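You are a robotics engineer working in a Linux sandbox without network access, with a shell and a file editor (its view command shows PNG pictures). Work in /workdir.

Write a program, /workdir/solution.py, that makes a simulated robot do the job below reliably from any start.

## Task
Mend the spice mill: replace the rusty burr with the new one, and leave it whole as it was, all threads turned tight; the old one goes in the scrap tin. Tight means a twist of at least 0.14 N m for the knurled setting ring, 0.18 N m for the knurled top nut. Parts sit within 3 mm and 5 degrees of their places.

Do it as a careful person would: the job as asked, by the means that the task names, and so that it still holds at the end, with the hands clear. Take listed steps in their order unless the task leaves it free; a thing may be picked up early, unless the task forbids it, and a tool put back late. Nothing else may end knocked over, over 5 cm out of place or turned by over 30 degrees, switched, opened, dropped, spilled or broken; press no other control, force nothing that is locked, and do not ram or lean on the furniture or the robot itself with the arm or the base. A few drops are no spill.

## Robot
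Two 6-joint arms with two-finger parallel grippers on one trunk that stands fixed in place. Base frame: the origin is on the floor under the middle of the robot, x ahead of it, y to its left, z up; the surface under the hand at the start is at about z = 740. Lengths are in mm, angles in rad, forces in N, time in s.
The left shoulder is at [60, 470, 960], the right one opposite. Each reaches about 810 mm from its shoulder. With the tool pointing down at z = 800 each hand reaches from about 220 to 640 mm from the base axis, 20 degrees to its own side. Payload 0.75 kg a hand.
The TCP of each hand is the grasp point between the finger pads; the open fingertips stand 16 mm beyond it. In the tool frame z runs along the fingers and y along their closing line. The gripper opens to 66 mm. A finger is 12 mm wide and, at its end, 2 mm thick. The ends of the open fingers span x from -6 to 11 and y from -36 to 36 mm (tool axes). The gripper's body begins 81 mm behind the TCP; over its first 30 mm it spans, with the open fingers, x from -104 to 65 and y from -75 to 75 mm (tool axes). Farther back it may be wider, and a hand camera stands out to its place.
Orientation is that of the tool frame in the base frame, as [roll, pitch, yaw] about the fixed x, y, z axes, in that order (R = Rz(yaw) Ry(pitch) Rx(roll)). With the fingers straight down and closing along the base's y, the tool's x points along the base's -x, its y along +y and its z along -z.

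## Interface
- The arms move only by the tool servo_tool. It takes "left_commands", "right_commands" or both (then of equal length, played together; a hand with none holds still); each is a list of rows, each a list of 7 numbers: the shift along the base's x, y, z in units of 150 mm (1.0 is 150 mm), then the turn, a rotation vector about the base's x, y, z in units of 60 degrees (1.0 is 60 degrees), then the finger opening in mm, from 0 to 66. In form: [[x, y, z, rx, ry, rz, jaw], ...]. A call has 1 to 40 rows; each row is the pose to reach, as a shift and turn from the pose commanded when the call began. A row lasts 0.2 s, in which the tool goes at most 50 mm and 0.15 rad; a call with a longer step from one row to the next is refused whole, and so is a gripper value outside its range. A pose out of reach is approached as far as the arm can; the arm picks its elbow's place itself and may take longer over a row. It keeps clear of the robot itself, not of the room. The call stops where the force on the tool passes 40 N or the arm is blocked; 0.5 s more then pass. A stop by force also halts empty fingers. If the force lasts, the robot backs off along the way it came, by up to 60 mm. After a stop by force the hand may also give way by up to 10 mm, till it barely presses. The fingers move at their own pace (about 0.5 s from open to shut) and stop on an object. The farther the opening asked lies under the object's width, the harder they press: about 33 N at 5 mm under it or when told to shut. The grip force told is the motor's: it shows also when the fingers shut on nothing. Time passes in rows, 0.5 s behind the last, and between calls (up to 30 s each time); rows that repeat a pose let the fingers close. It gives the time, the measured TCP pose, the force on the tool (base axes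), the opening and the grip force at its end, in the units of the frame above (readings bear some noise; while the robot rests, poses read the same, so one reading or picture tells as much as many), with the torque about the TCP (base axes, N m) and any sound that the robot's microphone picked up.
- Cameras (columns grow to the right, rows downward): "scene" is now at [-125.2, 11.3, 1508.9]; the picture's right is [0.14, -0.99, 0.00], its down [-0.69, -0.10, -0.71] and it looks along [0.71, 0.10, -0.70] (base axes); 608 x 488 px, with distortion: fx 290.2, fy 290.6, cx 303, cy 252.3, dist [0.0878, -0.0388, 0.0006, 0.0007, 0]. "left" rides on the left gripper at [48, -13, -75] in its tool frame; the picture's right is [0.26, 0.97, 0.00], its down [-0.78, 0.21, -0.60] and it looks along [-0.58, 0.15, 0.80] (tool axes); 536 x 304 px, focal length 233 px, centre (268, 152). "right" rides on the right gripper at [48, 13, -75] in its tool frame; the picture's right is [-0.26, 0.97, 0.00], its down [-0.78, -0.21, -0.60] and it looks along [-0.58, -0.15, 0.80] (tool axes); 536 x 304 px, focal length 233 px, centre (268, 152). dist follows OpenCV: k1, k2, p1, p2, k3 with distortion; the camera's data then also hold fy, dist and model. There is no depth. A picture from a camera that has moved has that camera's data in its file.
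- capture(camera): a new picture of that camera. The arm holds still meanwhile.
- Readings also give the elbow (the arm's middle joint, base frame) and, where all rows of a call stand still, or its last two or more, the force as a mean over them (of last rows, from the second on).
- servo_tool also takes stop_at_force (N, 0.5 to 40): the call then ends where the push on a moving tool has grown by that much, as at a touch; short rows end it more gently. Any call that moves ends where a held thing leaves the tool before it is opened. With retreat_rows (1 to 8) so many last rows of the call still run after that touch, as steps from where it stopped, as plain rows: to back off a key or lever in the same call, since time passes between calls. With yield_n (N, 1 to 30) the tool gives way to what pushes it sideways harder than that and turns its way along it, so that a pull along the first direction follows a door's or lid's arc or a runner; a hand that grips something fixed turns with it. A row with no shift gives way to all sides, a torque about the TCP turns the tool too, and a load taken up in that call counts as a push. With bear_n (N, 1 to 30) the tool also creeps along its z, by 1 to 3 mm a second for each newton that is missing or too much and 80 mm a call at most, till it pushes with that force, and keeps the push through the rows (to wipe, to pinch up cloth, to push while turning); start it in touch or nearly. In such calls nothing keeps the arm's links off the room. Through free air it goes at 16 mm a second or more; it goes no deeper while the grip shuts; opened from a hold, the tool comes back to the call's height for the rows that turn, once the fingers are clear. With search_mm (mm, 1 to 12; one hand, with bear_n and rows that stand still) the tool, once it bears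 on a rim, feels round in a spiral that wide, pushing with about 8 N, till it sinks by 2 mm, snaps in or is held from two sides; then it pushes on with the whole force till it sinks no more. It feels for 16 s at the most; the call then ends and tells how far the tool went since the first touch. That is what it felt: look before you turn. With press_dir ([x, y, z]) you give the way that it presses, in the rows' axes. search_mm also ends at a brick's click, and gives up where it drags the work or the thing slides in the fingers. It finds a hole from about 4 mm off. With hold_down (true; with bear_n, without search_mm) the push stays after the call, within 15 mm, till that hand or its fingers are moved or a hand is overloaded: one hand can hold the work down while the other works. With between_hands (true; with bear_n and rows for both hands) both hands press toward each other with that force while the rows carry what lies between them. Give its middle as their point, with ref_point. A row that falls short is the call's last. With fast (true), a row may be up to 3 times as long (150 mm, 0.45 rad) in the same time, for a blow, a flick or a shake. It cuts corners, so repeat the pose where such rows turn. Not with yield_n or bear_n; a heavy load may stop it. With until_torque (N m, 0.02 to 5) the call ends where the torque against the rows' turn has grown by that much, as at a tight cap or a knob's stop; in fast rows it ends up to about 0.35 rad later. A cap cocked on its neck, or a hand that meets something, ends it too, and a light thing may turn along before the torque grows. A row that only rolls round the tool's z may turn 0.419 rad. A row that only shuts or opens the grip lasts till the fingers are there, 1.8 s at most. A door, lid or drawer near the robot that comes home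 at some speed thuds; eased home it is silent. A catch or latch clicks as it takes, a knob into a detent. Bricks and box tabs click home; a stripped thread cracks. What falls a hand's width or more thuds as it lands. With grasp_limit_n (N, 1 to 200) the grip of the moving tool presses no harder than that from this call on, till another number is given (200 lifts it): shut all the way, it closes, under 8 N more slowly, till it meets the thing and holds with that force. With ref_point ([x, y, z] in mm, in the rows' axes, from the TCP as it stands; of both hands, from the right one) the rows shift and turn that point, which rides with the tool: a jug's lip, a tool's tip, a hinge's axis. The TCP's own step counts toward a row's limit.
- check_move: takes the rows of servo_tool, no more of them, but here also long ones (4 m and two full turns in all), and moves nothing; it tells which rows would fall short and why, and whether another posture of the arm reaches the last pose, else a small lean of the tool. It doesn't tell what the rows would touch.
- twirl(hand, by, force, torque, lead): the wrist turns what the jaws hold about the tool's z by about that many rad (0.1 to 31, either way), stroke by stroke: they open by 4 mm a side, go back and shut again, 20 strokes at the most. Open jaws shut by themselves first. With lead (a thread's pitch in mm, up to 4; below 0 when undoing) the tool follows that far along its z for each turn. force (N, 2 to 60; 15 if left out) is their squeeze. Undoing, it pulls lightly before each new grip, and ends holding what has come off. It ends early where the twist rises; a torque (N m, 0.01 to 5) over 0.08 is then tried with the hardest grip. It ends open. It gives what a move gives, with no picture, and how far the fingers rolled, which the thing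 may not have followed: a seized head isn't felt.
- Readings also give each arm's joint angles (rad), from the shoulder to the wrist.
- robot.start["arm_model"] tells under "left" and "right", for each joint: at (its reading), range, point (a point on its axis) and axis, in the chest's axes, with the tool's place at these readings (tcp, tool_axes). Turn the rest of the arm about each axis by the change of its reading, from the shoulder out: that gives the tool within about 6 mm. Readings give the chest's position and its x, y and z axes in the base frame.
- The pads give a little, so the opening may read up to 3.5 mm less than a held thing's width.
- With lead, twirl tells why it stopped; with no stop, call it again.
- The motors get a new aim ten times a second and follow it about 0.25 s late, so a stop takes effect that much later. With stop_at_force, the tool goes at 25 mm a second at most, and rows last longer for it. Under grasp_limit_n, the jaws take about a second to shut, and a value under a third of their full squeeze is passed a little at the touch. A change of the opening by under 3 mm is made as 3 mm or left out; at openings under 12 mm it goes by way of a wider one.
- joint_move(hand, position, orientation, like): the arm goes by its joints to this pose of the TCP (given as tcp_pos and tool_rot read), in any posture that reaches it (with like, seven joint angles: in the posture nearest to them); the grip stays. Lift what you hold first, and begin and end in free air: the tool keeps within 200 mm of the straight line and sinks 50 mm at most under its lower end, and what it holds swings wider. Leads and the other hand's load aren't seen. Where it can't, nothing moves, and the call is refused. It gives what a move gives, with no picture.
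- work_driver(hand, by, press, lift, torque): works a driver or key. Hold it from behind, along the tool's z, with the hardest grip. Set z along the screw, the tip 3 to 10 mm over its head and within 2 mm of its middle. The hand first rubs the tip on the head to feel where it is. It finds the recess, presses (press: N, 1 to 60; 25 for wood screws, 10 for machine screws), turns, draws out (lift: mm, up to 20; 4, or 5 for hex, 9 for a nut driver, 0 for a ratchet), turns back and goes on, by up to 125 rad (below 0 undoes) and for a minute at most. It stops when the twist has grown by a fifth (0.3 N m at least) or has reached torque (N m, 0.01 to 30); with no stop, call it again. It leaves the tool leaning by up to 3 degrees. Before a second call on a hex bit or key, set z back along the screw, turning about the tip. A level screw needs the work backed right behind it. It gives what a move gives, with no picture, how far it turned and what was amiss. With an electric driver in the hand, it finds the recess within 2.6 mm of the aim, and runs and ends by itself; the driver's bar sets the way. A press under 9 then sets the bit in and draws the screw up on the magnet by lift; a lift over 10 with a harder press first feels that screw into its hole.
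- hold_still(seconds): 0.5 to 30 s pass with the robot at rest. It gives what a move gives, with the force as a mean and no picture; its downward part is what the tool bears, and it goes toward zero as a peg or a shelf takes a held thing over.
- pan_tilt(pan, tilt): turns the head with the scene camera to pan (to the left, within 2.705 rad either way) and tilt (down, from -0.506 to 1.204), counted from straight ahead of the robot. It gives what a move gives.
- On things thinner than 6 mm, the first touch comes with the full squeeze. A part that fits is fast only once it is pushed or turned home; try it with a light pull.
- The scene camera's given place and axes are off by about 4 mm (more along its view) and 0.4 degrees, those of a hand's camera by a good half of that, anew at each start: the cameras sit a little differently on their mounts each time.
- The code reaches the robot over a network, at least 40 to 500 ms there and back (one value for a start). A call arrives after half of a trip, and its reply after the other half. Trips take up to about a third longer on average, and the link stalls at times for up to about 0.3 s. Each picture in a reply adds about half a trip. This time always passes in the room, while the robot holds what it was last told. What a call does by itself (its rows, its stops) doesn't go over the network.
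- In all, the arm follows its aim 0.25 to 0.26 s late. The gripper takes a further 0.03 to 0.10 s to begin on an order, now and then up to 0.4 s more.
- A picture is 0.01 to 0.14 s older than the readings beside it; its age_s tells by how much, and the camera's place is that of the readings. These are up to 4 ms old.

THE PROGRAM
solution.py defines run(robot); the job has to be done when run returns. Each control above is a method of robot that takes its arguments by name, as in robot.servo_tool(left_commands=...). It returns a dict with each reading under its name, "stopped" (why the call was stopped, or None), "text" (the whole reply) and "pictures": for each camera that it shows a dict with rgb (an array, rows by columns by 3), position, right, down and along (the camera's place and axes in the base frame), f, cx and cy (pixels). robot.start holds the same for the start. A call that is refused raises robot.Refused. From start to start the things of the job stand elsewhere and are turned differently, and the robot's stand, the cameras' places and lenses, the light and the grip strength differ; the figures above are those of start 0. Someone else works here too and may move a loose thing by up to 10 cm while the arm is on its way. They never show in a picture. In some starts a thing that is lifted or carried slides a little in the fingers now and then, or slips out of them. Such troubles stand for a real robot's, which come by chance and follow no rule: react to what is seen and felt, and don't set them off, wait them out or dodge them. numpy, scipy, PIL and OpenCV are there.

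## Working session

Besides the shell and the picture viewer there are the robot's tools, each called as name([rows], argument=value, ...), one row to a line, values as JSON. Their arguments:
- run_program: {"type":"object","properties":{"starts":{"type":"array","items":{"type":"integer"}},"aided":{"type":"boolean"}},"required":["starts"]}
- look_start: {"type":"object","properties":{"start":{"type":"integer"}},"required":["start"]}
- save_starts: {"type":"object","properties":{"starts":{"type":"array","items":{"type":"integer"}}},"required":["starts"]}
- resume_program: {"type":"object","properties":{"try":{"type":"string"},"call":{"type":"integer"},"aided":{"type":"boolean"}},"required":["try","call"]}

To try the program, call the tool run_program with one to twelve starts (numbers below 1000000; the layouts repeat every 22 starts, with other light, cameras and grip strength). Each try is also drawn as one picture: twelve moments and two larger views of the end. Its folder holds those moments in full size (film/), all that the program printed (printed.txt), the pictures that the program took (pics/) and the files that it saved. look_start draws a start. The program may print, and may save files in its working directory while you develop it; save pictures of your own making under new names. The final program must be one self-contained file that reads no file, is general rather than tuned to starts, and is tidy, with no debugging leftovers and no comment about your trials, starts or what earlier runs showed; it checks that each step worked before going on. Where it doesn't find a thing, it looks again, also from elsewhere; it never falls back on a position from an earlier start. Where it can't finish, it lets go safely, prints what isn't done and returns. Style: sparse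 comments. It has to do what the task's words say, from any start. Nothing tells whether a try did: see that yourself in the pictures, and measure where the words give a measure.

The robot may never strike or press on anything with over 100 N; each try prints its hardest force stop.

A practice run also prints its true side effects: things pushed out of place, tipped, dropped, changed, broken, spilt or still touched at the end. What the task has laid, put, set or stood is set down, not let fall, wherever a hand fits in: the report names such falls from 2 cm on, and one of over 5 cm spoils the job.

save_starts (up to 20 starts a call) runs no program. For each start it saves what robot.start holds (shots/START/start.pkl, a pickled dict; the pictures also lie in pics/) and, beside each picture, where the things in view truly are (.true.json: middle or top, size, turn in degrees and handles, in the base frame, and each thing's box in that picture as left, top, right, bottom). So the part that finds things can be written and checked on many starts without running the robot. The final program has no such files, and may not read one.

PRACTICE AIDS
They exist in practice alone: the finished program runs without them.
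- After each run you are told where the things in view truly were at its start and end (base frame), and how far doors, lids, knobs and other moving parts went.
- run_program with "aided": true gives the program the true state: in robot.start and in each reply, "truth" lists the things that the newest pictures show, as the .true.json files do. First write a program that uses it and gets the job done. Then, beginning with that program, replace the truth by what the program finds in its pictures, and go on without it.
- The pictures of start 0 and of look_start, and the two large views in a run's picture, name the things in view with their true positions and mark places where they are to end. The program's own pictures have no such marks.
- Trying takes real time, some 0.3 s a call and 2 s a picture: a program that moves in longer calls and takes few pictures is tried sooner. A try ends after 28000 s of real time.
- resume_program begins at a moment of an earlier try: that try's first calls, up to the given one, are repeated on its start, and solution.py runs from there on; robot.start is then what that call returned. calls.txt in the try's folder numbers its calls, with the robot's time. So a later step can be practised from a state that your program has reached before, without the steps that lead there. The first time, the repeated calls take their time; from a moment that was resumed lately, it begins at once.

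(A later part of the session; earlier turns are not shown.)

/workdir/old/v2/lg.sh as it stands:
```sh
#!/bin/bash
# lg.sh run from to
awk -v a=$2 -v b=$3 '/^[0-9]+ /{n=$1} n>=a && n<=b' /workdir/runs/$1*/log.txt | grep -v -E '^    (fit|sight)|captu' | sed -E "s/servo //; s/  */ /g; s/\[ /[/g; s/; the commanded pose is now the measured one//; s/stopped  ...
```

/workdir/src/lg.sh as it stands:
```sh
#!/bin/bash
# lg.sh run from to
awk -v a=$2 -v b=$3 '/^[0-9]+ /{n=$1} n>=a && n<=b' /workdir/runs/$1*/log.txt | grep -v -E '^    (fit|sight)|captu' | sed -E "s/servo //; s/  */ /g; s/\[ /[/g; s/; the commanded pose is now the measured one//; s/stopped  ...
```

run_program(starts=[30,31,32,33,34,35,36,37,39,40,41,43], aided=true)

```text
start 30: the program ran to its end; ended at 769 s after 413 calls; force stops 0; side effects: none; picture: runs/038_start30/film.png
truly, at the start (base frame, mm): spice mill body middle [523.0, 166.0, 826.0], turned -109.0 degrees; new burr middle [409.0, -59.0, 761.0], turned -99.0 degrees; mill hopper middle [523.0, 166.0, 850.0], turned -109.0 degrees; mill crank middle [537.0, 203.0, 907.0], turned -109.0 degrees; knurled setting ring middle [523.0, 166.0, 884.0], turned -109.0 degrees; knurled top nut middle [523.0, 166.0, 910.0], turned -109.0 degrees; rusty burr middle [523.0, 166.0, 827.0], turned -109.0 degrees; scrap tin top [606.0, -135.0, 744.0], turned -103.0 degrees; spare part tray middle [409.0, -59.0, 746.0], turned -99.0 degrees
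truly, at the end (base frame, mm): spice mill body middle [523.0, 166.0, 826.0], turned -109.0 degrees; new burr middle [409.0, -59.0, 761.0], turned -99.0 degrees; mill hopper middle [523.0, 165.0, 850.0], turned -109.0 degrees; mill crank middle [493.0, 192.0, 910.0], turned -41.0 degrees; knurled setting ring middle [523.0, 166.0, 884.0], turned -109.0 degrees; knurled top nut middle [500.0, 156.0, 842.0], turned -21.0 degrees; rusty burr middle [524.0, 166.0, 827.0], turned -105.0 degrees; scrap tin top [606.0, -135.0, 744.0], turned -103.0 degrees; small yellow t-shirt middle [562.0, 541.0, 774.0], its own corners (two of the hem, then the upper outer ends) [[562.0, 472.0, 742.0], [562.0, 529.0, 741.0], [656.0, 570.0, 741.0], [480.0, 482.0, 745.0]], the middle of its top edge [567.0, 632.0, 741.0], 21% lying open
#185 325s PRINT Trying to take off the top nut: the fingers missed the top nut.
#219 381s PRINT Trying to take off the top nut: the top nut left the fingers.
#252 442s PRINT Trying to take off the top nut: the left arm does not reach [719.  15. 758.].
#283 505s PRINT Trying to take off the top nut: the left arm does not reach [719.  15. 758.].
#314 568s PRINT Trying to take off the top nut: the left arm does not reach [719.  15. 758.].
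#345 631s PRINT Trying to take off the top nut: the left arm does not reach [719.  16. 758.].
#376 694s PRINT Trying to take off the top nut: the left arm does not reach [719.  15. 758.].
#407 757s PRINT Trying to take off the top nut: the left arm does not reach [719.  15. 758.].
#413 769s PRINT Not done: take off the top nut; take off the crank; take off the setting ring; take off the hopper; take off the rusty burr; put the rusty burr in the scrap tin; fetch the new burr; fi

start 31: the program ran to its end; ended at 1257 s after 687 calls; force stops 0; side effects: none; picture: runs/038_start31/film.png
truly, at the start (base frame, mm): spice mill body middle [469.0, 118.0, 826.0], turned -95.0 degrees; new burr middle [454.0, -152.0, 761.0], turned -109.0 degrees; mill hopper middle [470.0, 118.0, 850.0], turned -95.0 degrees; mill crank middle [473.0, 158.0, 907.0], turned -95.0 degrees; knurled setting ring middle [470.0, 118.0, 884.0], turned -95.0 degrees; knurled top nut middle [470.0, 118.0, 910.0], turned -95.0 degrees; rusty burr middle [470.0, 118.0, 827.0], turned -95.0 degrees; scrap tin top [671.0, -146.0, 744.0], turned -92.0 degrees; spare part tray middle [454.0, -152.0, 746.0], turned -109.0 degrees
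truly, at the end (base frame, mm): spice mill body middle [466.0, 116.0, 826.0], turned -98.0 degrees; new burr middle [467.0, 116.0, 827.0], turned -72.0 degrees; mill hopper middle [466.0, 116.0, 850.0], turned -97.0 degrees; mill crank middle [472.0, 157.0, 903.0], turned -98.0 degrees; knurled setting ring middle [467.0, 116.0, 884.0], turned 41.0 degrees; knurled top nut middle [304.0, 295.0, 749.0], turned -140.0 degrees; rusty burr middle [677.0, -143.0, 761.0], turned -144.0 degrees; scrap tin top [671.0, -146.0, 744.0], turned -92.0 degrees; small yellow t-shirt middle [612.0, 491.0, 774.0], its own corners (two of the hem, then the upper outer ends) [[612.0, 422.0, 742.0], [612.0, 479.0, 741.0], [706.0, 520.0, 741.0], [530.0, 432.0, 745.0]], the middle of its top edge [617.0, 582.0, 741.0], 21% lying open; spare part tray middle [453.0, -153.0, 746.0], turned -109.0 degrees
#667 1226s PRINT Trying to fit the top nut: the top nut could not be measured.
#671 1238s PRINT Trying to fit the top nut: the hand cannot get at the top nut.
#673 1240s PRINT Trying to fit the top nut: the hand cannot get at the top nut.
#675 1243s PRINT Trying to fit the top nut: the hand cannot get at the top nut.
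#677 1245s PRINT Trying to fit the top nut: the hand cannot get at the top nut.
#679 1248s PRINT Trying to fit the top nut: the hand cannot get at the top nut.
#681 1250s PRINT Trying to fit the top nut: the hand cannot get at the top nut.
#683 1252s PRINT Trying to fit the top nut: the hand cannot get at the top nut.
#687 1257s PRINT Not done: fit the top nut; set the crank straight.

start 32: the program ran to its end; ended at 1192 s after 748 calls; force stops 7, the hardest at 53 N; side effects: none; picture: runs/038_start32/film.png
truly, at the start (base frame, mm): spice mill body middle [455.0, 133.0, 826.0], turned -97.0 degrees; new burr middle [481.0, -171.0, 761.0], turned -72.0 degrees; mill hopper middle [456.0, 133.0, 850.0], turned -97.0 degrees; mill crank middle [461.0, 173.0, 907.0], turned -97.0 degrees; knurled setting ring middle [456.0, 133.0, 884.0], turned -97.0 degrees; knurled top nut middle [456.0, 133.0, 910.0], turned -97.0 degrees; rusty burr middle [456.0, 133.0, 827.0], turned -97.0 degrees; scrap tin top [688.0, -143.0, 744.0], turned -106.0 degrees; spare part tray middle [481.0, -171.0, 746.0], turned -72.0 degrees
truly, at the end (base frame, mm): spice mill body middle [456.0, 133.0, 826.0], turned -97.0 degrees; new burr middle [318.0, 70.0, 757.0], turned 18.0 degrees; mill hopper middle [505.0, 291.0, 768.0], turned -88.0 degrees; mill crank middle [408.0, 455.0, 756.0], turned -71.0 degrees; knurled setting ring middle [316.0, 239.0, 746.0], turned 55.0 degrees; knurled top nut middle [371.0, 323.0, 749.0], turned -112.0 degrees; rusty burr middle [692.0, -143.0, 761.0], turned -176.0 degrees; scrap tin top [688.0, -143.0, 744.0], turned -106.0 degrees; small yellow t-shirt middle [612.0, 491.0, 774.0], its own corners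 (two of the hem, then the upper outer ends) [[612.0, 422.0, 742.0], [612.0, 479.0, 741.0], [706.0, 520.0, 741.0], [530.0, 432.0, 745.0]], the middle of its top edge [617.0, 582.0, 741.0], 21% lying open; spare part tray middle [482.0, -170.0, 746.0], turned -72.0 degrees
#409 697s PRINT Trying to fit the new burr: the left arm was stopped (stopped in row 8 (left hand): the force on the tool passed its limit at 48 N (the readings are from after the stop); the commanded
#461 772s PRINT Trying to fit the new burr: the left arm was stopped (stopped in row 7 (left hand): the force on the tool passed its limit at 50 N (the readings are from after the stop); the commanded
#500 828s PRINT Trying to fit the new burr: the left arm was stopped (stopped in row 9 (left hand): the force on the tool passed its limit at 48 N (the readings are from after the stop); the commanded
#549 895s PRINT Trying to fit the new burr: the left arm was stopped (stopped in row 8 (left hand): the force on the tool passed its limit at 51 N (the readings are from after the stop); the commanded
#585 948s PRINT Trying to fit the new burr: the left arm was stopped (stopped in row 8 (left hand): the force on the tool passed its limit at 50 N (the readings are from after the stop); the commanded
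#624 1004s PRINT Trying to fit the new burr: the left arm was stopped (stopped in row 8 (left hand): the force on the tool passed its limit at 51 N (the readings are from after the stop); the commande
#681 1086s PRINT Trying to fit the new burr: the left arm was stopped (stopped in row 8 (left hand): the force on the tool passed its limit at 53 N (the readings are from after the stop); the commande
#730 1168s PRINT Trying to fit the new burr: the new burr does not go down the spindle.
#748 1192s PRINT Not done: fit the new burr; fit the hopper; set the hopper straight; fit the setting ring; fit the crank; fit the top nut; set the crank straight.

start 33: the program ran to its end; ended at 1698 s after 910 calls; force stops 0; side effects: none; picture: runs/038_start33/film.png
truly, at the start (base frame, mm): spice mill body middle [453.0, 125.0, 826.0], turned -142.0 degrees; new burr middle [456.0, -36.0, 761.0], turned -89.0 degrees; mill hopper middle [453.0, 124.0, 850.0], turned -142.0 degrees; mill crank middle [485.0, 149.0, 907.0], turned -142.0 degrees; knurled setting ring middle [453.0, 124.0, 884.0], turned -142.0 degrees; knurled top nut middle [453.0, 124.0, 910.0], turned -142.0 degrees; rusty burr middle [453.0, 124.0, 827.0], turned -142.0 degrees; scrap tin top [604.0, -131.0, 744.0], turned -72.0 degrees; spare part tray middle [456.0, -36.0, 746.0], turned -89.0 degrees
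truly, at the end (base frame, mm): spice mill body middle [453.0, 124.0, 826.0], turned -142.0 degrees; new burr middle [453.0, 123.0, 827.0], turned -49.0 degrees; mill hopper middle [453.0, 123.0, 850.0], turned -142.0 degrees; mill crank middle [484.0, 149.0, 907.0], turned -141.0 degrees; knurled setting ring middle [453.0, 124.0, 884.0], turned -31.0 degrees; knurled top nut middle [453.0, 124.0, 910.0], turned 3.0 degrees; rusty burr middle [611.0, -130.0, 761.0], turned 175.0 degrees; scrap tin top [604.0, -131.0, 744.0], turned -72.0 degrees; small yellow t-shirt middle [562.0, 541.0, 774.0], its own corners (two of the hem, then the upper outer ends) [[562.0, 472.0, 742.0], [562.0, 529.0, 741.0], [656.0, 570.0, 741.0], [480.0, 482.0, 745.0]], the middle of its top edge [567.0, 632.0, 741.0], 21% lying open
#674 1234s PRINT Trying to fit the top nut: the top nut does not seem to be seated.
#910 1697s PRINT The mill is mended.

start 34: the program ran to its end; ended at 2264 s after 1373 calls; force stops 0; side effects: none; picture: runs/038_start34/film.png
truly, at the start (base frame, mm): spice mill body middle [415.0, 60.0, 826.0], turned -89.0 degrees; new burr middle [459.0, -180.0, 761.0], turned -69.0 degrees; mill hopper middle [415.0, 60.0, 850.0], turned -89.0 degrees; mill crank middle [415.0, 100.0, 907.0], turned -89.0 degrees; knurled setting ring middle [415.0, 60.0, 884.0], turned -89.0 degrees; knurled top nut middle [415.0, 60.0, 910.0], turned -89.0 degrees; rusty burr middle [415.0, 60.0, 827.0], turned -89.0 degrees; scrap tin top [638.0, -194.0, 744.0], turned -114.0 degrees; spare part tray middle [459.0, -180.0, 746.0], turned -69.0 degrees
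truly, at the end (base frame, mm): spice mill body middle [410.0, 58.0, 826.0], turned -94.0 degrees; new burr middle [411.0, 59.0, 827.0], turned -18.0 degrees; mill hopper middle [411.0, 59.0, 850.0], turned -92.0 degrees; mill crank middle [414.0, 98.0, 907.0], turned -95.0 degrees; knurled setting ring middle [411.0, 58.0, 884.0], turned -177.0 degrees; knurled top nut middle [411.0, 58.0, 910.0], turned -4.0 degrees; rusty burr middle [642.0, -189.0, 761.0], turned -98.0 degrees; scrap tin top [638.0, -194.0, 744.0], turned -114.0 degrees; small yellow t-shirt middle [562.0, 441.0, 774.0], its own corners (two of the hem, then the upper outer ends) [[562.0, 372.0, 742.0], [562.0, 429.0, 741.0], [656.0, 470.0, 741.0], [480.0, 382.0, 745.0]], the middle of its top edge [567.0, 532.0, 741.0], 21% lying open; spare part tray middle [459.0, -180.0, 746.0], turned -69.0 degrees
#530 862s PRINT Trying to fit the setting ring: the hopper seems to be turned.
#859 1399s PRINT Trying to fit the top nut: the top nut does not seem to be seated.
#1066 1762s PRINT Trying to fit the top nut: the top nut does not seem to be seated.
#1373 2264s PRINT The mill is mended.

start 35: the program ran to its end; ended at 1124 s after 673 calls; force stops 8, the hardest at 51 N; side effects: none; picture: runs/038_start35/film.png
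truly, at the start (base frame, mm): spice mill body middle [484.0, 169.0, 826.0], turned -56.0 degrees; new burr middle [444.0, -88.0, 761.0], turned -86.0 degrees; mill hopper middle [485.0, 170.0, 850.0], turned -56.0 degrees; mill crank middle [463.0, 203.0, 907.0], turned -56.0 degrees; knurled setting ring middle [485.0, 170.0, 884.0], turned -56.0 degrees; knurled top nut middle [485.0, 170.0, 910.0], turned -56.0 degrees; rusty burr middle [485.0, 170.0, 827.0], turned -56.0 degrees; scrap tin top [621.0, -165.0, 744.0], turned -79.0 degrees; spare part tray middle [444.0, -88.0, 746.0], turned -86.0 degrees
truly, at the end (base frame, mm): spice mill body middle [484.0, 169.0, 826.0], turned -56.0 degrees; new burr middle [360.0, 79.0, 757.0], turned 73.0 degrees; mill hopper middle [488.0, 320.0, 768.0], turned -46.0 degrees; mill crank middle [352.0, 453.0, 756.0], turned -29.0 degrees; knurled setting ring middle [312.0, 223.0, 746.0], turned 91.0 degrees; knurled top nut middle [360.0, 336.0, 749.0], turned -81.0 degrees; rusty burr middle [621.0, -161.0, 761.0], turned -126.0 degrees; scrap tin top [621.0, -165.0, 744.0], turned -79.0 degrees; small yellow t-shirt middle [562.0, 491.0, 774.0], its own corners (two of the hem, then the upper outer ends) [[562.0, 422.0, 742.0], [562.0, 479.0, 741.0], [656.0, 520.0, 741.0], [480.0, 432.0, 745.0]], the middle of its top edge [567.0, 582.0, 741.0], 21% lying open; spare part tray middle [443.0, -89.0, 746.0], turned -85.0 degrees
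#204 390s PRINT Trying to take off the crank: the left arm was stopped (stopped in row 2 (left hand): the force on the tool passed its limit at 40 N (the readings are from after the stop); the command
#404 730s PRINT Trying to fit the new burr: the left arm was stopped (stopped in row 8 (left hand): the force on the tool passed its limit at 49 N (the readings are from after the stop); the commanded
#442 786s PRINT Trying to fit the new burr: the left arm was stopped (stopped in row 8 (left hand): the force on the tool passed its limit at 48 N (the readings are from after the stop); the commanded
#468 822s PRINT Trying to fit the new burr: the new burr left the fingers.
#478 837s FOUND new burr on table TRUE#478 [339.0, 104.0] foot 740.0 yaw -121.0 tilt 0
#499 872s PRINT Trying to fit the new burr: the left arm was stopped (stopped in row 7 (left hand): the force on the tool passed its limit at 48 N (the readings are from after the stop); the commanded
#537 926s PRINT Trying to fit the new burr: the left arm was stopped (stopped in row 8 (left hand): the force on the tool passed its limit at 47 N (the readings are from after the stop); the commanded
#575 982s PRINT Trying to fit the new burr: the left arm was stopped (stopped in row 8 (left hand): the force on the tool passed its limit at 51 N (the readings are from after the stop); the commanded
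#614 1038s PRINT Trying to fit the new burr: the left arm was stopped (stopped in row 8 (left hand): the force on the tool passed its limit at 49 N (the readings are from after the stop); the commande
#653 1095s PRINT Trying to fit the new burr: the left arm was stopped (stopped in row 8 (left hand): the force on the tool passed its limit at 49 N (the readings are from after the stop); the commande
#673 1124s PRINT Not done: fit the new burr; fit the hopper; set the hopper straight; fit the setting ring; fit the crank; fit the top nut; set the crank straight.

start 36: the program ran to its end; ended at 763 s after 474 calls; force stops 0; side effects: none; picture: runs/038_start36/film.png
truly, at the start (base frame, mm): spice mill body middle [455.0, 67.0, 826.0], turned -147.0 degrees; new burr middle [397.0, -139.0, 761.0], turned -56.0 degrees; mill hopper middle [455.0, 67.0, 850.0], turned -147.0 degrees; mill crank middle [489.0, 88.0, 907.0], turned -147.0 degrees; knurled setting ring middle [455.0, 67.0, 884.0], turned -147.0 degrees; knurled top nut middle [455.0, 67.0, 910.0], turned -147.0 degrees; rusty burr middle [455.0, 67.0, 827.0], turned -147.0 degrees; scrap tin top [617.0, -221.0, 744.0], turned -89.0 degrees; spare part tray middle [397.0, -139.0, 746.0], turned -56.0 degrees
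truly, at the end (base frame, mm): spice mill body middle [456.0, 72.0, 826.0], turned -142.0 degrees; new burr middle [397.0, -140.0, 761.0], turned -56.0 degrees; mill hopper middle [457.0, 71.0, 850.0], turned -142.0 degrees; mill crank middle [449.0, 31.0, 907.0], turned 80.0 degrees; knurled setting ring middle [456.0, 72.0, 884.0], turned -142.0 degrees; knurled top nut middle [458.0, 46.0, 845.0], turned 138.0 degrees; rusty burr middle [456.0, 72.0, 827.0], turned -144.0 degrees; scrap tin top [617.0, -221.0, 744.0], turned -89.0 degrees; small yellow t-shirt middle [562.0, 441.0, 774.0], its own corners (two of the hem, then the upper outer ends) [[562.0, 372.0, 742.0], [562.0, 429.0, 741.0], [656.0, 470.0, 741.0], [480.0, 382.0, 745.0]], the middle of its top edge [567.0, 532.0, 741.0], 21% lying open; spare part tray middle [397.0, -140.0, 746.0], turned -56.0 degrees
#218 379s PRINT Trying to take off the top nut: the fingers missed the top nut.
#255 434s PRINT Trying to take off the top nut: the fingers missed the top nut.
#290 486s PRINT Trying to take off the top nut: the fingers missed the top nut.
#325 539s PRINT Trying to take off the top nut: the fingers missed the top nut.
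#361 592s PRINT Trying to take off the top nut: the fingers missed the top nut.
#397 645s PRINT Trying to take off the top nut: the fingers missed the top nut.
#432 699s PRINT Trying to take off the top nut: the fingers missed the top nut.
#466 750s PRINT Trying to take off the top nut: the fingers missed the top nut.
#474 763s PRINT Not done: take off the top nut; take off the crank; take off the setting ring; take off the hopper; take off the rusty burr; put the rusty burr in the scrap tin; fetch the new burr; fi

start 37: the program ran to its end; ended at 1460 s after 887 calls; force stops 0; side effects: none; picture: runs/038_start37/film.png
truly, at the start (base frame, mm): spice mill body middle [494.0, 123.0, 826.0], turned -161.0 degrees; new burr middle [497.0, -163.0, 761.0], turned -68.0 degrees; mill hopper middle [495.0, 123.0, 850.0], turned -161.0 degrees; mill crank middle [532.0, 136.0, 907.0], turned -161.0 degrees; knurled setting ring middle [495.0, 123.0, 884.0], turned -161.0 degrees; knurled top nut middle [495.0, 123.0, 910.0], turned -161.0 degrees; rusty burr middle [495.0, 123.0, 827.0], turned -161.0 degrees; scrap tin top [708.0, -211.0, 744.0], turned -82.0 degrees; spare part tray middle [497.0, -163.0, 746.0], turned -68.0 degrees; small yellow t-shirt middle [662.0, 441.0, 774.0], its own corners (two of the hem, then the upper outer ends) [[662.0, 372.0, 742.0], [662.0, 429.0, 741.0], [756.0, 470.0, 741.0], [580.0, 382.0, 745.0]], the middle of its top edge [667.0, 532.0, 741.0], 21% lying open
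truly, at the end (base frame, mm): spice mill body middle [493.0, 121.0, 826.0], turned -159.0 degrees; mill hopper middle [493.0, 120.0, 850.0], turned -159.0 degrees; mill crank middle [530.0, 135.0, 907.0], turned -159.0 degrees; knurled setting ring middle [493.0, 121.0, 884.0], turned 1.0 degrees; knurled top nut middle [493.0, 121.0, 910.0], turned 130.0 degrees; rusty burr middle [713.0, -208.0, 761.0], turned 138.0 degrees; scrap tin top [708.0, -211.0, 744.0], turned -82.0 degrees; spare part tray middle [497.0, -163.0, 746.0], turned -68.0 degrees; small yellow t-shirt middle [662.0, 441.0, 774.0], its own corners (two of the hem, then the upper outer ends) [[662.0, 372.0, 742.0], [662.0, 429.0, 741.0], [756.0, 470.0, 741.0], [580.0, 382.0, 745.0]], the middle of its top edge [667.0, 532.0, 741.0], 21% lying open
#374 638s PRINT Trying to fetch the new burr: the new burr left the fingers.
#384 652s FOUND new burr on table TRUE#384 [496.0, -161.0] foot 744.0 yaw -82.0 tilt 0
#790 1317s PRINT Trying to set the crank straight: the top nut left the fingers.
#799 1328s FOUND top nut on mill TRUE#799 [493.0, 121.0] foot 901.0 yaw 142.0 tilt 0
#818 1360s PRINT Trying to set the crank straight: the top nut left the fingers.
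#820 1362s PRINT Trying to set the crank straight: the left arm was stopped (stopped in row 1 (left hand): the held thing left the tool; the commanded pose is now the measured one).
#829 1372s FOUND top nut on mill TRUE#829 [493.0, 121.0] foot 901.0 yaw 143.0 tilt 0
#887 1460s PRINT The mill is mended.

start 39: the program ran to its end; ended at 2311 s after 1281 calls; force stops 0; side effects: none; picture: runs/038_start39/film.png
truly, at the start (base frame, mm): spice mill body middle [479.0, 191.0, 826.0], turned -26.0 degrees; new burr middle [449.0, -98.0, 761.0], turned -98.0 degrees; mill hopper middle [479.0, 191.0, 850.0], turned -26.0 degrees; mill crank middle [443.0, 209.0, 907.0], turned -26.0 degrees; knurled setting ring middle [479.0, 191.0, 884.0], turned -26.0 degrees; knurled top nut middle [479.0, 191.0, 910.0], turned -26.0 degrees; rusty burr middle [479.0, 191.0, 827.0], turned -26.0 degrees; scrap tin top [606.0, -154.0, 744.0], turned -108.0 degrees; spare part tray middle [449.0, -98.0, 746.0], turned -98.0 degrees
truly, at the end (base frame, mm): spice mill body middle [478.0, 191.0, 826.0], turned -26.0 degrees; new burr middle [479.0, 192.0, 827.0], turned -45.0 degrees; mill hopper middle [479.0, 192.0, 850.0], turned -24.0 degrees; mill crank middle [442.0, 209.0, 907.0], turned -25.0 degrees; knurled setting ring middle [479.0, 192.0, 884.0], turned 92.0 degrees; knurled top nut middle [479.0, 192.0, 910.0], turned -54.0 degrees; rusty burr middle [608.0, -153.0, 761.0], turned -56.0 degrees; scrap tin top [606.0, -154.0, 744.0], turned -108.0 degrees; small yellow t-shirt middle [562.0, 491.0, 774.0], its own corners (two of the hem, then the upper outer ends) [[562.0, 422.0, 742.0], [562.0, 479.0, 741.0], [656.0, 520.0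, 741.0], [480.0, 432.0, 745.0]], the middle of its top edge [567.0, 582.0, 741.0], 21% lying open; spare part tray middle [449.0, -98.0, 746.0], turned -97.0 degrees
#662 1170s PRINT Trying to fit the top nut: the top nut does not seem to be seated.
#854 1530s PRINT Trying to fit the top nut: the top nut does not seem to be seated.
#1048 1888s PRINT Trying to fit the top nut: the top nut does not seem to be seated.
#1226 2221s PRINT Left as it is: the top nut does not seem to be seated.
#1281 2311s PRINT The mill is mended.

start 40: the program ran to its end; ended at 1383 s after 753 calls; force stops 0; side effects: none; picture: runs/038_start40/film.png
truly, at the start (base frame, mm): spice mill body middle [515.0, 239.0, 826.0], turned -56.0 degrees; new burr middle [460.0, -36.0, 761.0], turned -85.0 degrees; mill hopper middle [516.0, 239.0, 850.0], turned -56.0 degrees; mill crank middle [494.0, 273.0, 907.0], turned -56.0 degrees; knurled setting ring middle [516.0, 239.0, 884.0], turned -56.0 degrees; knurled top nut middle [516.0, 239.0, 910.0], turned -56.0 degrees; rusty burr middle [516.0, 239.0, 827.0], turned -56.0 degrees; scrap tin top [626.0, -100.0, 744.0], turned -91.0 degrees; spare part tray middle [460.0, -36.0, 746.0], turned -85.0 degrees; small yellow t-shirt middle [562.0, 541.0, 774.0], its own corners (two of the hem, then the upper outer ends) [[562.0, 472.0, 742.0], [562.0, 529.0, 741.0], [656.0, 570.0, 741.0], [480.0, 482.0, 745.0]], the middle of its top edge [567.0, 632.0, 741.0], 21% lying open
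truly, at the end (base frame, mm): spice mill body middle [514.0, 238.0, 826.0], turned -56.0 degrees; new burr middle [514.0, 238.0, 827.0], turned -31.0 degrees; mill hopper middle [514.0, 238.0, 850.0], turned -55.0 degrees; mill crank middle [490.0, 270.0, 907.0], turned -51.0 degrees; knurled setting ring middle [515.0, 239.0, 884.0], turned 91.0 degrees; knurled top nut middle [515.0, 239.0, 910.0], turned -153.0 degrees; rusty burr middle [630.0, -95.0, 761.0], turned -94.0 degrees; scrap tin top [626.0, -100.0, 744.0], turned -91.0 degrees; small yellow t-shirt middle [562.0, 541.0, 774.0], its own corners (two of the hem, then the upper outer ends) [[562.0, 472.0, 742.0], [562.0, 529.0, 741.0], [656.0, 570.0, 741.0], [480.0, 482.0, 745.0]], the middle of its top edge [567.0, 632.0, 741.0], 21% lying open
#402 734s PRINT Trying to fit the new burr: the new burr left the fingers.
#412 749s FOUND new burr on table TRUE#412 [375.0, 99.0] foot 740.0 yaw -71.0 tilt 0
#753 1382s PRINT The mill is mended.

start 41: the program ran to its end; ended at 1735 s after 905 calls; force stops 0; side effects: none; picture: runs/038_start41/film.png
truly, at the start (base frame, mm): spice mill body middle [485.0, 159.0, 826.0], turned -79.0 degrees; new burr middle [386.0, -108.0, 761.0], turned -91.0 degrees; mill hopper middle [485.0, 159.0, 850.0], turned -79.0 degrees; mill crank middle [477.0, 198.0, 907.0], turned -79.0 degrees; knurled setting ring middle [485.0, 159.0, 884.0], turned -79.0 degrees; knurled top nut middle [485.0, 159.0, 910.0], turned -79.0 degrees; rusty burr middle [485.0, 159.0, 827.0], turned -79.0 degrees; scrap tin top [629.0, -116.0, 744.0], turned -95.0 degrees; spare part tray middle [386.0, -108.0, 746.0], turned -91.0 degrees
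truly, at the end (base frame, mm): spice mill body middle [482.0, 156.0, 826.0], turned -81.0 degrees; new burr middle [482.0, 156.0, 827.0], turned -59.0 degrees; mill hopper middle [482.0, 156.0, 850.0], turned -83.0 degrees; mill crank middle [476.0, 196.0, 907.0], turned -80.0 degrees; knurled setting ring middle [483.0, 156.0, 884.0], turned 51.0 degrees; knurled top nut middle [483.0, 156.0, 910.0], turned 76.0 degrees; rusty burr middle [636.0, -111.0, 761.0], turned -127.0 degrees; scrap tin top [629.0, -116.0, 744.0], turned -95.0 degrees; small yellow t-shirt middle [562.0, 491.0, 774.0], its own corners (two of the hem, then the upper outer ends) [[562.0, 422.0, 742.0], [562.0, 479.0, 741.0], [656.0, 520.0, 741.0], [480.0, 432.0, 745.0]], the middle of its top edge [567.0, 582.0, 741.0], 21% lying open; spare part tray middle [387.0, -107.0, 746.0], turned -91.0 degrees
#663 1261s PRINT Trying to fit the top nut: the top nut does not seem to be seated.
#905 1734s PRINT The mill is mended.

start 43: the program ran to its end; ended at 1402 s after 823 calls; force stops 2, the hardest at 49 N; side effects: none; picture: runs/038_start43/film.png
truly, at the start (base frame, mm): spice mill body middle [461.0, 79.0, 826.0], turned -115.0 degrees; new burr middle [478.0, -159.0, 761.0], turned -57.0 degrees; mill hopper middle [462.0, 79.0, 850.0], turned -115.0 degrees; mill crank middle [479.0, 115.0, 907.0], turned -115.0 degrees; knurled setting ring middle [462.0, 79.0, 884.0], turned -115.0 degrees; knurled top nut middle [462.0, 79.0, 910.0], turned -115.0 degrees; rusty burr middle [462.0, 79.0, 827.0], turned -115.0 degrees; scrap tin top [654.0, -154.0, 744.0], turned -101.0 degrees; spare part tray middle [478.0, -159.0, 746.0], turned -57.0 degrees
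truly, at the end (base frame, mm): spice mill body middle [457.0, 78.0, 826.0], turned -118.0 degrees; new burr middle [458.0, 77.0, 827.0], turned 31.0 degrees; mill hopper middle [458.0, 78.0, 850.0], turned -118.0 degrees; mill crank middle [475.0, 113.0, 907.0], turned -116.0 degrees; knurled setting ring middle [458.0, 77.0, 884.0], turned 17.0 degrees; knurled top nut middle [458.0, 77.0, 910.0], turned 167.0 degrees; rusty burr middle [661.0, -148.0, 761.0], turned -158.0 degrees; scrap tin top [654.0, -154.0, 744.0], turned -101.0 degrees; small yellow t-shirt middle [612.0, 491.0, 774.0], its own corners (two of the hem, then the upper outer ends) [[612.0, 422.0, 742.0], [612.0, 479.0, 741.0], [706.0, 520.0, 741.0], [530.0, 432.0, 745.0]], the middle of its top edge [617.0, 582.0, 741.0], 21% lying open; spare part tray middle [479.0, -158.0, 746.0], turned -57.0 degrees
#424 730s PRINT Trying to fit the new burr: the left arm was stopped (stopped in row 8 (left hand): the force on the tool passed its limit at 46 N (the readings are from after the stop); the commanded
#477 805s PRINT Trying to fit the new burr: the left arm was stopped (stopped in row 9 (left hand): the force on the tool passed its limit at 49 N (the readings are from after the stop); the commanded
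#823 1402s PRINT The mill is mended.
```

```bash
cd /workdir/src; ./lg.sh 038_start32 392 412 210 | grep -v -E "^ (File|~|step|self|return|arm\.|raise)|Traceback|\^\^"; ./lg.sh 038_start35 190 206 210 | grep -v -E "^ (File|~|step|self|return|arm\.|raise)|Traceback|\^\^"
```

```text
392 659.6 l 2 p [302.8 113.5 777.7] j6 -0.07 F [-0.5 0.1 1.5] Tz 0.01 o 38.0
393 660.9 l 3 p [301.1 114.2 777.3] j6 -0.07 F [-0.4 -0.4 -2.3] Tz -0.06 o 38.0
394 662.2 l 3 p [301.9 112.8 779.1] j6 -0.06 F [-0.3 0.6 -1. ] Tz -0.02 o 38.0
395 663.5 l 2 p [303.2 113.5 779.1] j6 -0.05 F [-1. 1.5 1.1] Tz -0.02 o 19.8
 shut miss [-2.36 -0.53 0.19]
396 665.8 l 8 p [303.9 115.4 979.5] j6 -0.05 F [-0.4 0.2 -2.9] Tz 0.04 o 19.8
397 667.4 l 5 p [458.9 140.6 977.1] j6 -0.12 F [-2.9 2.2 -1.5] Tz 0.05 o 19.8
 * #398 667s grip new burr shift [-2.08 0.06 0.44] turn [0.12 -0.37 -0. ] now [459.9 140.7 938.0] yaw 61.0 tilt 0.7 TRUE#398 [459.0, 139.0] foot 938.0 yaw -31.0 tilt 1
 * #398 667s held sight mill like 0.94 [456.9 137.2 740.0] yaw -96.1
399 669.2 l 3 p [457.3 139.8 954.7] j6 -0.20 F [0.9 0.2 -0.4] Tz 0.04 o 19.8
400 670.5 l 3 p [455.7 137.4 956. ] j6 -0.27 F [1.3 -1.5 -1.8] Tz 0.03 o 19.8
401 672.0 l 4 p [457.4 135.4 949.5] j6 -0.34 F [-0.4 0.1 10.7] Tz 0.03 o 19.0
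 * #401 672s blocked at 170.5
402 677.9 l 3 SEARCH p [459.7 132.3 938.6] j6 -0.35 F [-1.1 -0.2 1.5] Tz -0.03 o 19.0 went: [2.1, -3.2, -10.7] STOP3: sank
403 678.8 anchor p [458.8 133.1 939. ] j6 -0.35 F [0.2 0.9 0.1] Tz -0.02 o 19.0
 * #403 679s feel True height 159.9
404 680.3 l 4 p [455.4 133.6 939.3] j6 -0.42 F [3.9 -4.2 2.4] Tz 0.08 o 19.0
405 682.1 l 6 p [455.9 132.8 938.7] j6 -0.48 F [-3.1 1.5 16.9] Tz 0.06 o 19.0
 * #405 682s blocked at 159.8
406 693.4 l 3 SEARCH p [453.7 133.1 924.8] j6 -0.48 F [-1.2 0.2 -1.3] Tz -0.01 o 19.0 went: [-1.9, 0.2, -14.4] STOP3: sank
407 694.3 anchor p [453.6 133.2 924.9] j6 -0.48 F [0.6 -1.8 -4.3] Tz 0.01 o 19.0
 * #407 694s feel True height 146.1
408 696.5 l 11 p [455.3 131.7 913.2] j6 -0.52 F [-1.5 1.7 0.6] Tz -0.06 o 19.2  STOP8: the force on the tool passed its limit at 48 N (the readings are from after the stop)
 * #408 696s > STOP8: the force on the tool passed its limit at 48 N (the readings are from after the stop)
409 697.4 anchor p [455.2 131.8 913.3] j6 -0.52 F [2.7 -0.8 -1.6] Tz -0.1 o 19.2 
 * #409 697s PRINT Trying to fit the new burr: the left arm was stopped (STOP8: the force on the tool passed its limit at 48 N (the readings are from after the stop)).
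 r = inner(self, *a, **k)
 if height < self.height(arm) and arm.meets(self.over_spindle(height), 20 if height > 100 else 40):
 r = inner(self, *a, **k)
<run_path>.Trouble: the left arm was stopped (STOP8: the force on the tool passed its limit at 48 N (the readings are from after the stop))
 * #409 697s == step 10 fit the new burr wall 1024
410 698.7 l 3 p [454. 132.5 914.9] j6 -0.52 F [3.6 -1.8 -9. ] Tz -0.04 o 19.0 
411 699.5 l 1 p [454.4 132.7 915. ] j6 -0.51 F [3.2 -2.7 -6.7] Tz 0.02 o 19.0 
 * #411 700s loose False
412 700.8 l 2 p [453.3 133.9 914.9] j6 -0.51 F [-0.7 -0.3 -0.5] Tz -0.01 o 38.0 
190 369.8 l 5 p [486.8 176.3 955. ] j6 -0.42 F [-2.3 0.7 0.1] Tz -0.01 o 40.9
191 371.2 l 3 p [486.1 173.2 911. ] j6 -0.42 F [0.7 0.4 0.8] Tz -0.01 o 40.9
192 372.4 l 2 p [484.7 174.6 904.8] j6 -0.42 F [3.6 -3.1 -0.7] Tz -0.01 o 40.9
193 373.8 l 3 p [483.7 175.4 909.1] j6 -0.42 F [-0.5 -0.3 -1.3] Tz -0.02 o 40.9
194 375.2 l 2 p [484. 175.8 910.7] j6 -0.42 F [-1.8 1.2 0.3] Tz -0.03 o 22.0
 shut miss [-0.48 0.42 -2.21]
195 376.8 l 4 p [483.2 175.7 940. ] j6 -0.47 F [0.5 0.2 -1.8] Tz 0.04 o 22.0
196 378.0 l 2 p [482.6 175.3 957.1] j6 -0.47 F [0.3 -0.3 -1.8] Tz 0.02 o 22.0
 * #197 378s spot crank [380.6 436.9 740.0] yaw -27.0
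198 381.0 l 9 p [384.1 437.8 955.5] j6 -0.46 F [2.3 -0.2 -0.5] Tz 0.05 o 22.0
199 383.7 l 9 p [384.2 437.8 777.4] j6 -0.47 F [0.2 0. 0.4] Tz -0.03 o 22.0
 * #200 384s grip crank shift [-2.88 0.24 -0.41] turn [0.1 1.72 -0.59] now [384.2 437.8 757.1] yaw -28.9 tilt 1.2 TRUE#200 [351.0, 454.0] foot 742.0 yaw -30.0 tilt 10
201 386.2 l 5 p [384.3 437.8 758.8] j6 -0.46 F [-1.6 -0.3 16.6] Tz 0.09 o 22.0
202 387.6 l 3 p [384.5 437.8 758.3] j6 -0.46 F [-4.3 1.9 20.5] Tz 0.0 o 22.0
203 388.8 l 2 p [385.6 440. 757.6] j6 -0.46 F [-0.2 0.1 0.9] Tz 0.03 o 39.4  STOP2: the force on the tool passed its limit at 40 N (the readings are from after the stop)
 * #203 389s > STOP2: the force on the tool passed its limit at 40 N (the readings are from after the stop)
204 389.8 anchor p [385.5 438.6 757.6] j6 -0.46 F [0. -0.7 -0.9] Tz -0.02 o 33.8 
 * #204 390s PRINT Trying to take off the crank: the left arm was stopped (STOP2: the force on the tool passed its limit at 40 N (the readings are from after the stop)).
 r = inner(self, *a, **k)
 r = inner(self, *a, **k)
<run_path>.Trouble: the left arm was stopped (STOP2: the force on the tool passed its limit at 40 N (the readings are from after the stop))
 * #204 390s == step 4 take off the crank wall 593
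205 391.1 l 2 p [385.2 438.2 758.1] j6 -0.47 F [0.3 -0.3 -0.9] Tz -0.03 o 52.7 
206 393.6 l 8 p [383.2 436.6 962.2] j6 -0.46 F [-0.1 -0.1 -1.3] Tz 0.01 o 52.7 
```

```bash
cd /workdir/src; sed -i 's/| cut -c1-\${4:-190}/| grep -v -E "^ (File|~|step\\[|self\\.|return|arm\\.|raise|r = |if )|Traceback|\\^\\^|run_path" | cut -c1-${4:-190}/' lg.sh; ./lg.sh 038_start30 140 222 170; grep -E "located mill|touch" /workdir/runs/038_start30/out.txt | head -8 | cut -c1-170
```

```text
140 250.7 l 3 p [522.9 173.5 926.6] j6 -2.67 F [3.2 -1. 1. ] Tz -0.02 o 43.9
141 251.9 l 3 p [520.2 172.6 921.7] j6 -2.66 F [-2.8 1.5 0.8] Tz 0.04 o 43.9
142 253.1 l 3 p [521.4 173.1 921.4] j6 -2.66 F [1.1 0.1 -0.1] Tz 0.01 o 43.9
143 254.3 l 3 p [521.1 173.4 921.5] j6 -2.66 F [-1.2 0.5 -0.3] Tz 0.01 o 43.9
144 256.0 l 2 p [521.9 174.5 920.8] j6 -2.66 F [0.5 -0.9 1.9] Tz 0.02 o 24.8
 shut miss [0.34 -1.25 2.97]
145 259.6 l 15 p [522.8 176. 921.2] j6 2.69 F [4.3 -1.6 3.5] Tz -0.05 o 24.6
146 260.8 l 2 p [522.3 175.5 919. ] j6 2.69 F [2.1 -2. 0.7] Tz 0.02 o 43.6
147 261.8 l 2 p [521.1 176. 926.9] j6 2.69 F [0.6 -0.8 -0.8] Tz 0.0 o 43.6
148 265.4 l 15 p [523.5 175.4 933.7] j6 -2.69 F [4.6 -2.2 1.1] Tz 0.0 o 43.6
150 268.0 l 3 p [523.4 174.9 921.8] j6 -2.67 F [-4.4 2.6 0.1] Tz -0.08 o 43.6
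151 269.2 l 3 p [522.3 173.8 925.1] j6 -2.67 F [2.7 -2.5 -0.5] Tz -0.01 o 43.6
152 270.9 l 2 p [523.5 175. 923.1] j6 -2.67 F [-0.4 0. 0.2] Tz 0.02 o 24.3
 shut miss [-1.13 -1.56 1.55]
153 274.5 l 15 p [523.7 175.1 923.8] j6 2.68 F [4.8 -2.6 4.2] Tz -0.05 o 24.3
154 275.7 l 2 p [523.3 175.4 916.2] j6 2.68 F [4.1 -2.5 0.7] Tz 0.02 o 43.3
155 276.7 l 2 p [522.2 175.6 925.9] j6 2.68 F [0.2 0.3 -1.4] Tz 0.03 o 43.3
156 280.3 l 15 p [525.5 175.7 935.6] j6 -2.69 F [2.5 -1.7 -0.1] Tz -0.01 o 43.3
158 282.8 l 3 p [522.2 175. 923.2] j6 -2.67 F [-3.3 3.4 -0.7] Tz -0.01 o 43.3
159 284.0 l 3 p [522.7 173.8 925.7] j6 -2.67 F [4.8 -3.1 0.8] Tz 0.02 o 43.3
160 285.2 l 3 p [520.6 173.5 922.7] j6 -2.68 F [-4.3 3. -1.1] Tz 0.03 o 43.3
161 286.4 l 3 p [521.6 174.8 926.5] j6 -2.68 F [3.8 -2.4 -0.2] Tz 0.05 o 43.3
162 287.6 l 2 p [521.5 174.5 924.3] j6 -2.68 F [4.2 -2.8 3.1] Tz 0.01 o 24.8
 shut miss [0.88 -0.83 1.2 ]
163 291.2 l 15 p [521.8 173.7 929. ] j6 2.68 F [0.3 0. 0.5] Tz 0.0 o 24.8
164 292.4 l 3 p [522. 175. 930.] j6 2.68 F [-2.1 2.4 -0.4] Tz 0.01 o 24.8
165 293.8 l 4 p [520.7 175.7 930.9] j6 2.68 F [0.5 0.6 -2.4] Tz 0.05 o 24.8
166 294.6 l 1 p [520.6 175.4 929. ] j6 2.68 F [3.9 -3.3 1.2] Tz 0.04 o 24.8
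 * #166 295s loose False
167 295.8 l 2 p [519.3 175.4 922.1] j6 2.68 F [4.1 -2.5 0.2] Tz 0.02 o 43.9
168 297.0 l 3 p [517.6 175.7 930.2] j6 2.68 F [0.1 0.7 -0.6] Tz -0.01 o 43.8
169 300.6 l 15 p [520.8 175.6 937.1] j6 -2.69 F [4.1 -2.3 0.3] Tz 0.01 o 43.8
171 303.1 l 3 p [522.8 175.6 923.6] j6 -2.67 F [-3.9 2.1 -0.3] Tz 0.0 o 43.8
172 304.3 l 3 p [523.3 174.5 927.4] j6 -2.67 F [4.8 -4.1 -0.5] Tz 0.0 o 43.8
173 305.5 l 3 p [521.3 174.4 921.6] j6 -2.67 F [1.6 -0.6 1.1] Tz -0.02 o 43.8
174 306.7 l 3 p [521.7 175.3 920.6] j6 -2.67 F [1. -0.7 0.3] Tz -0.02 o 43.8
175 307.9 l 3 p [520.7 174.8 923.8] j6 -2.67 F [-0.7 1.3 -0.9] Tz -0.01 o 43.8
176 309.6 l 2 p [521.2 174.9 923.6] j6 -2.67 F [4.6 -2. 2.5] Tz 0.06 o 5.2
177 310.8 l 2 p [521.6 174.9 923.3] j6 -2.67 F [2.4 -1.6 0. ] Tz -0.02 o 43.2
178 312.0 l 3 p [522.8 174.3 921.1] j6 -2.66 F [-3.1 2.7 -1. ] Tz -0.02 o 43.2
179 313.2 l 3 p [522.5 174.1 923.5] j6 -2.66 F [4. -2.2 1. ] Tz 0.01 o 43.2
180 314.4 l 2 p [522.6 175. 921. ] j6 -2.66 F [-0.1 -0.1 0.6] Tz 0.08 o 5.2
181 315.6 l 2 p [522.8 175.6 915.8] j6 -2.66 F [4.3 -1.9 0.2] Tz 0.0 o 43.2
182 316.8 l 3 p [521.1 174.4 917.3] j6 -2.67 F [-4.8 2.1 -1.4] Tz 0.05 o 43.2
183 318.0 l 3 p [522.2 173.3 918.7] j6 -2.67 F [0.6 0.1 -0.8] Tz 0.0 o 43.2
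184 323.8 l 2 p [522.4 171.2 918.4] j6 -2.67 F [3.7 -2.3 1.7] Tz 0.05 o 12.5
185 325.0 l 2 p [522.4 171.2 918.4] j6 -2.67 F [1. -0.2 -0.4] Tz 0.03 o 43.5
 * #185 325s PRINT Trying to take off the top nut: the fingers missed the top nut.
 * #185 325s == step 3 take off the top nut wall 532
186 326.2 l 2 p [522.4 171.3 918.5] j6 -2.67 F [0.3 0.4 0. ] Tz 0.01 o 62.5
187 327.6 l 3 p [522. 172.3 955.4] j6 -2.67 F [-4.7 2.8 -0.7] Tz 0.01 o 62.5
188 328.4 r 1 p [335.8 -400.9 1049.7] j6 -0.01 F [0.2 0. -0.2] Tz 0.02 o 66.0
189 330.1 l 5 p [522.5 172.1 955.9] j6 -1.10 F [-1.4 0.7 -0.3] Tz 0.0 o 62.5
190 332.0 l 4 p [518.7 192.7 971.4] j6 -1.09 F [4.1 -3. 0.6] Tz -0.03 o 65.5
192 334.9 l 6 p [519.6 191.8 971.1] j6 1.14 F [3.5 -2.9 0.6] Tz -0.05 o 65.5
193 336.0 l 2 p [504.2 167.7 974.7] j6 1.15 F [3.5 -2.6 -0.8] Tz -0.06 o 65.5
 * #194 336s located mill [522.5 173.7 740.0] yaw -108.1 TRUE#194 [523.0, 166.0] foot 740.0 yaw -109.0 tilt 0 rel opper 0 ring 0 crank -1 p nut 90
 * #194 336s measure hopper like 0.62 [0.1 0.2 81.8] yaw -1.2 tilt 0.1 TRUE#194 [523.0, 165.0] foot 822.0 yaw -109.0 tilt 0
195 342.9 l 8 p [417.5 208.4 956. ] j6 0.33 F [3. -1.5 1.1] Tz 0.04 o 65.5
196 344.5 l 5 p [417.1 207.8 878. ] j6 0.34 F [0. 0.5 0.1] Tz 0.02 o 65.5
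 * #197 344s inspected [522.5 173.7 740.0] yaw -109.2 hopper -0.1 crank 1.0 match 0.94 TRUE#197 [523.0, 166.0] foot 740.0 yaw -109.0 tilt 0 rel opper 0 ring 0 crank -1 p 
198 346.3 l 4 p [416.7 207.2 956.9] j6 0.34 F [-1. 0.1 -2.4] Tz -0.01 o 65.5
199 348.5 l 8 p [420.2 207.5 960.9] j6 -2.66 F [2.3 -1.8 -0.9] Tz 0.0 o 65.5
200 351.3 l 8 p [520.4 175.3 956.5] j6 -2.68 F [-5.1 1.2 -0.5] Tz -0.01 o 43.5
201 352.5 l 3 p [519.9 175.4 926.1] j6 -2.67 F [1.7 -1.1 1.1] Tz -0.06 o 43.5
202 353.5 l 2 p [520.7 175. 924.5] j6 -2.67 F [-3.9 2.5 -0.3] Tz 0.0 o 43.5
203 354.7 l 3 p [521.9 174. 927.6] j6 -2.67 F [4.1 -2.6 0.3] Tz 0.01 o 43.5
204 355.9 l 3 p [520.1 173.9 920.4] j6 -2.67 F [2.3 -0.5 0.8] Tz 0.0 o 43.5
205 357.1 l 3 p [520.5 175.9 922.6] j6 -2.67 F [-0.6 0.6 -0.2] Tz -0.03 o 43.5
206 358.3 l 3 p [521.8 174.5 924.4] j6 -2.67 F [4.1 -2.4 0.3] Tz 0.0 o 43.5
207 360.0 l 2 p [521.9 174. 922.6] j6 -2.67 F [-0.6 -0.1 0.1] Tz 0.06 o 5.2
208 361.2 l 2 p [522.8 174.3 919.9] j6 -2.67 F [1.3 -0.7 1.1] Tz -0.01 o 43.2
209 362.4 l 3 p [521.5 174.8 920.4] j6 -2.67 F [-1.2 0.2 -1.4] Tz 0.0 o 43.2
210 363.6 l 3 p [522.2 175.3 922. ] j6 -2.68 F [-2.8 1.8 0.6] Tz 0.0 o 43.2
211 364.8 l 3 p [522.9 174.2 921.1] j6 -2.68 F [2.6 -1.8 0.9] Tz -0.02 o 43.2
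212 370.6 l 2 p [522.3 170.8 919.9] j6 -2.68 F [0.9 -0.2 -0.6] Tz 0.01 o 11.9
213 371.8 l 2 p [523.1 171.2 916.4] j6 -2.68 F [3.2 -1.2 0.1] Tz -0.01 o 43.9
214 373.1 l 3 p [521.5 173.8 920.3] j6 -2.68 F [4.6 -2.5 0.3] Tz -0.01 o 43.9
215 374.3 l 3 p [521.3 176.3 916. ] j6 -2.67 F [-3.8 2. -0.4] Tz -0.03 o 43.9
216 375.5 l 3 p [522.1 175.1 918.6] j6 -2.67 F [3.7 -1.3 0. ] Tz 0.02 o 43.9
217 377.2 l 2 p [522.3 175.1 915.9] j6 -2.67 F [0.9 -1.8 -0.2] Tz 0.02 o 22.0
 shut miss [-0.77 -1.3 9.88]
218 380.4 l 15 p [510.5 169. 915.4] j6 1.15 F [-0.8 0.6 2.2] Tz 0.07 o 0.0 STOP11: the held thing left the tool
 * #218 380s > STOP11: the held thing left the tool
219 381.1 anchor p [509.9 169.3 915.4] j6 1.15 F [-0.2 -0.6 -0.3] Tz -0.04 o 0.0
 * #219 381s PRINT Trying to take off the top nut: the top nut left the fingers.
 * #219 381s == step 3 take off the top nut wall 622
220 382.4 l 2 p [509.4 169.8 915.5] j6 1.15 F [-1.2 1.1 -0.8] Tz -0.02 o 19.0
221 383.6 l 3 p [509.4 169. 959. ] j6 1.15 F [-4. 2.9 -1.3] Tz 0.0 o 19.0
222 384.4 r 1 p [334.7 -400.2 1049.4] j6 -0.01 F [2.3 0.1 0.3] Tz 0.01 o 66.0
#38 64s touch right error 0.4 F [-2.8 -3.  10.9] lag 15.3
#59 112s located mill [522.7 172.9 740.0] yaw -108.0 tilt 0.0 TRUE#59 [523.0, 166.0] foot 740.0 yaw -109.0 tilt 0 rel opper 0  ring 0 crank 0 p nut 0
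#66 122s touch left error 1.8 F [-4.7  2.7  4.1] lag 10.9
#72 131s located mill [522.6 173.1 740.0] yaw -108.4 tilt 0.0 TRUE#72 [523.0, 166.0] foot 740.0 yaw -109.0 tilt 0 rel opper 0  ring 0 crank 0 p nut 0
#81 144s located mill [522.6 173.0 740.0] yaw -108.5 tilt 0.0 TRUE#81 [523.0, 166.0] foot 740.0 yaw -109.0 tilt 0 rel opper 0  ring 0 crank 0 p nut 0
#194 336s located mill [522.5 173.7 740.0] yaw -108.1 tilt 0.0 TRUE#194 [523.0, 166.0] foot 740.0 yaw -109.0 tilt 0 rel opper 0  ring 0 crank -1 p nut 90
```

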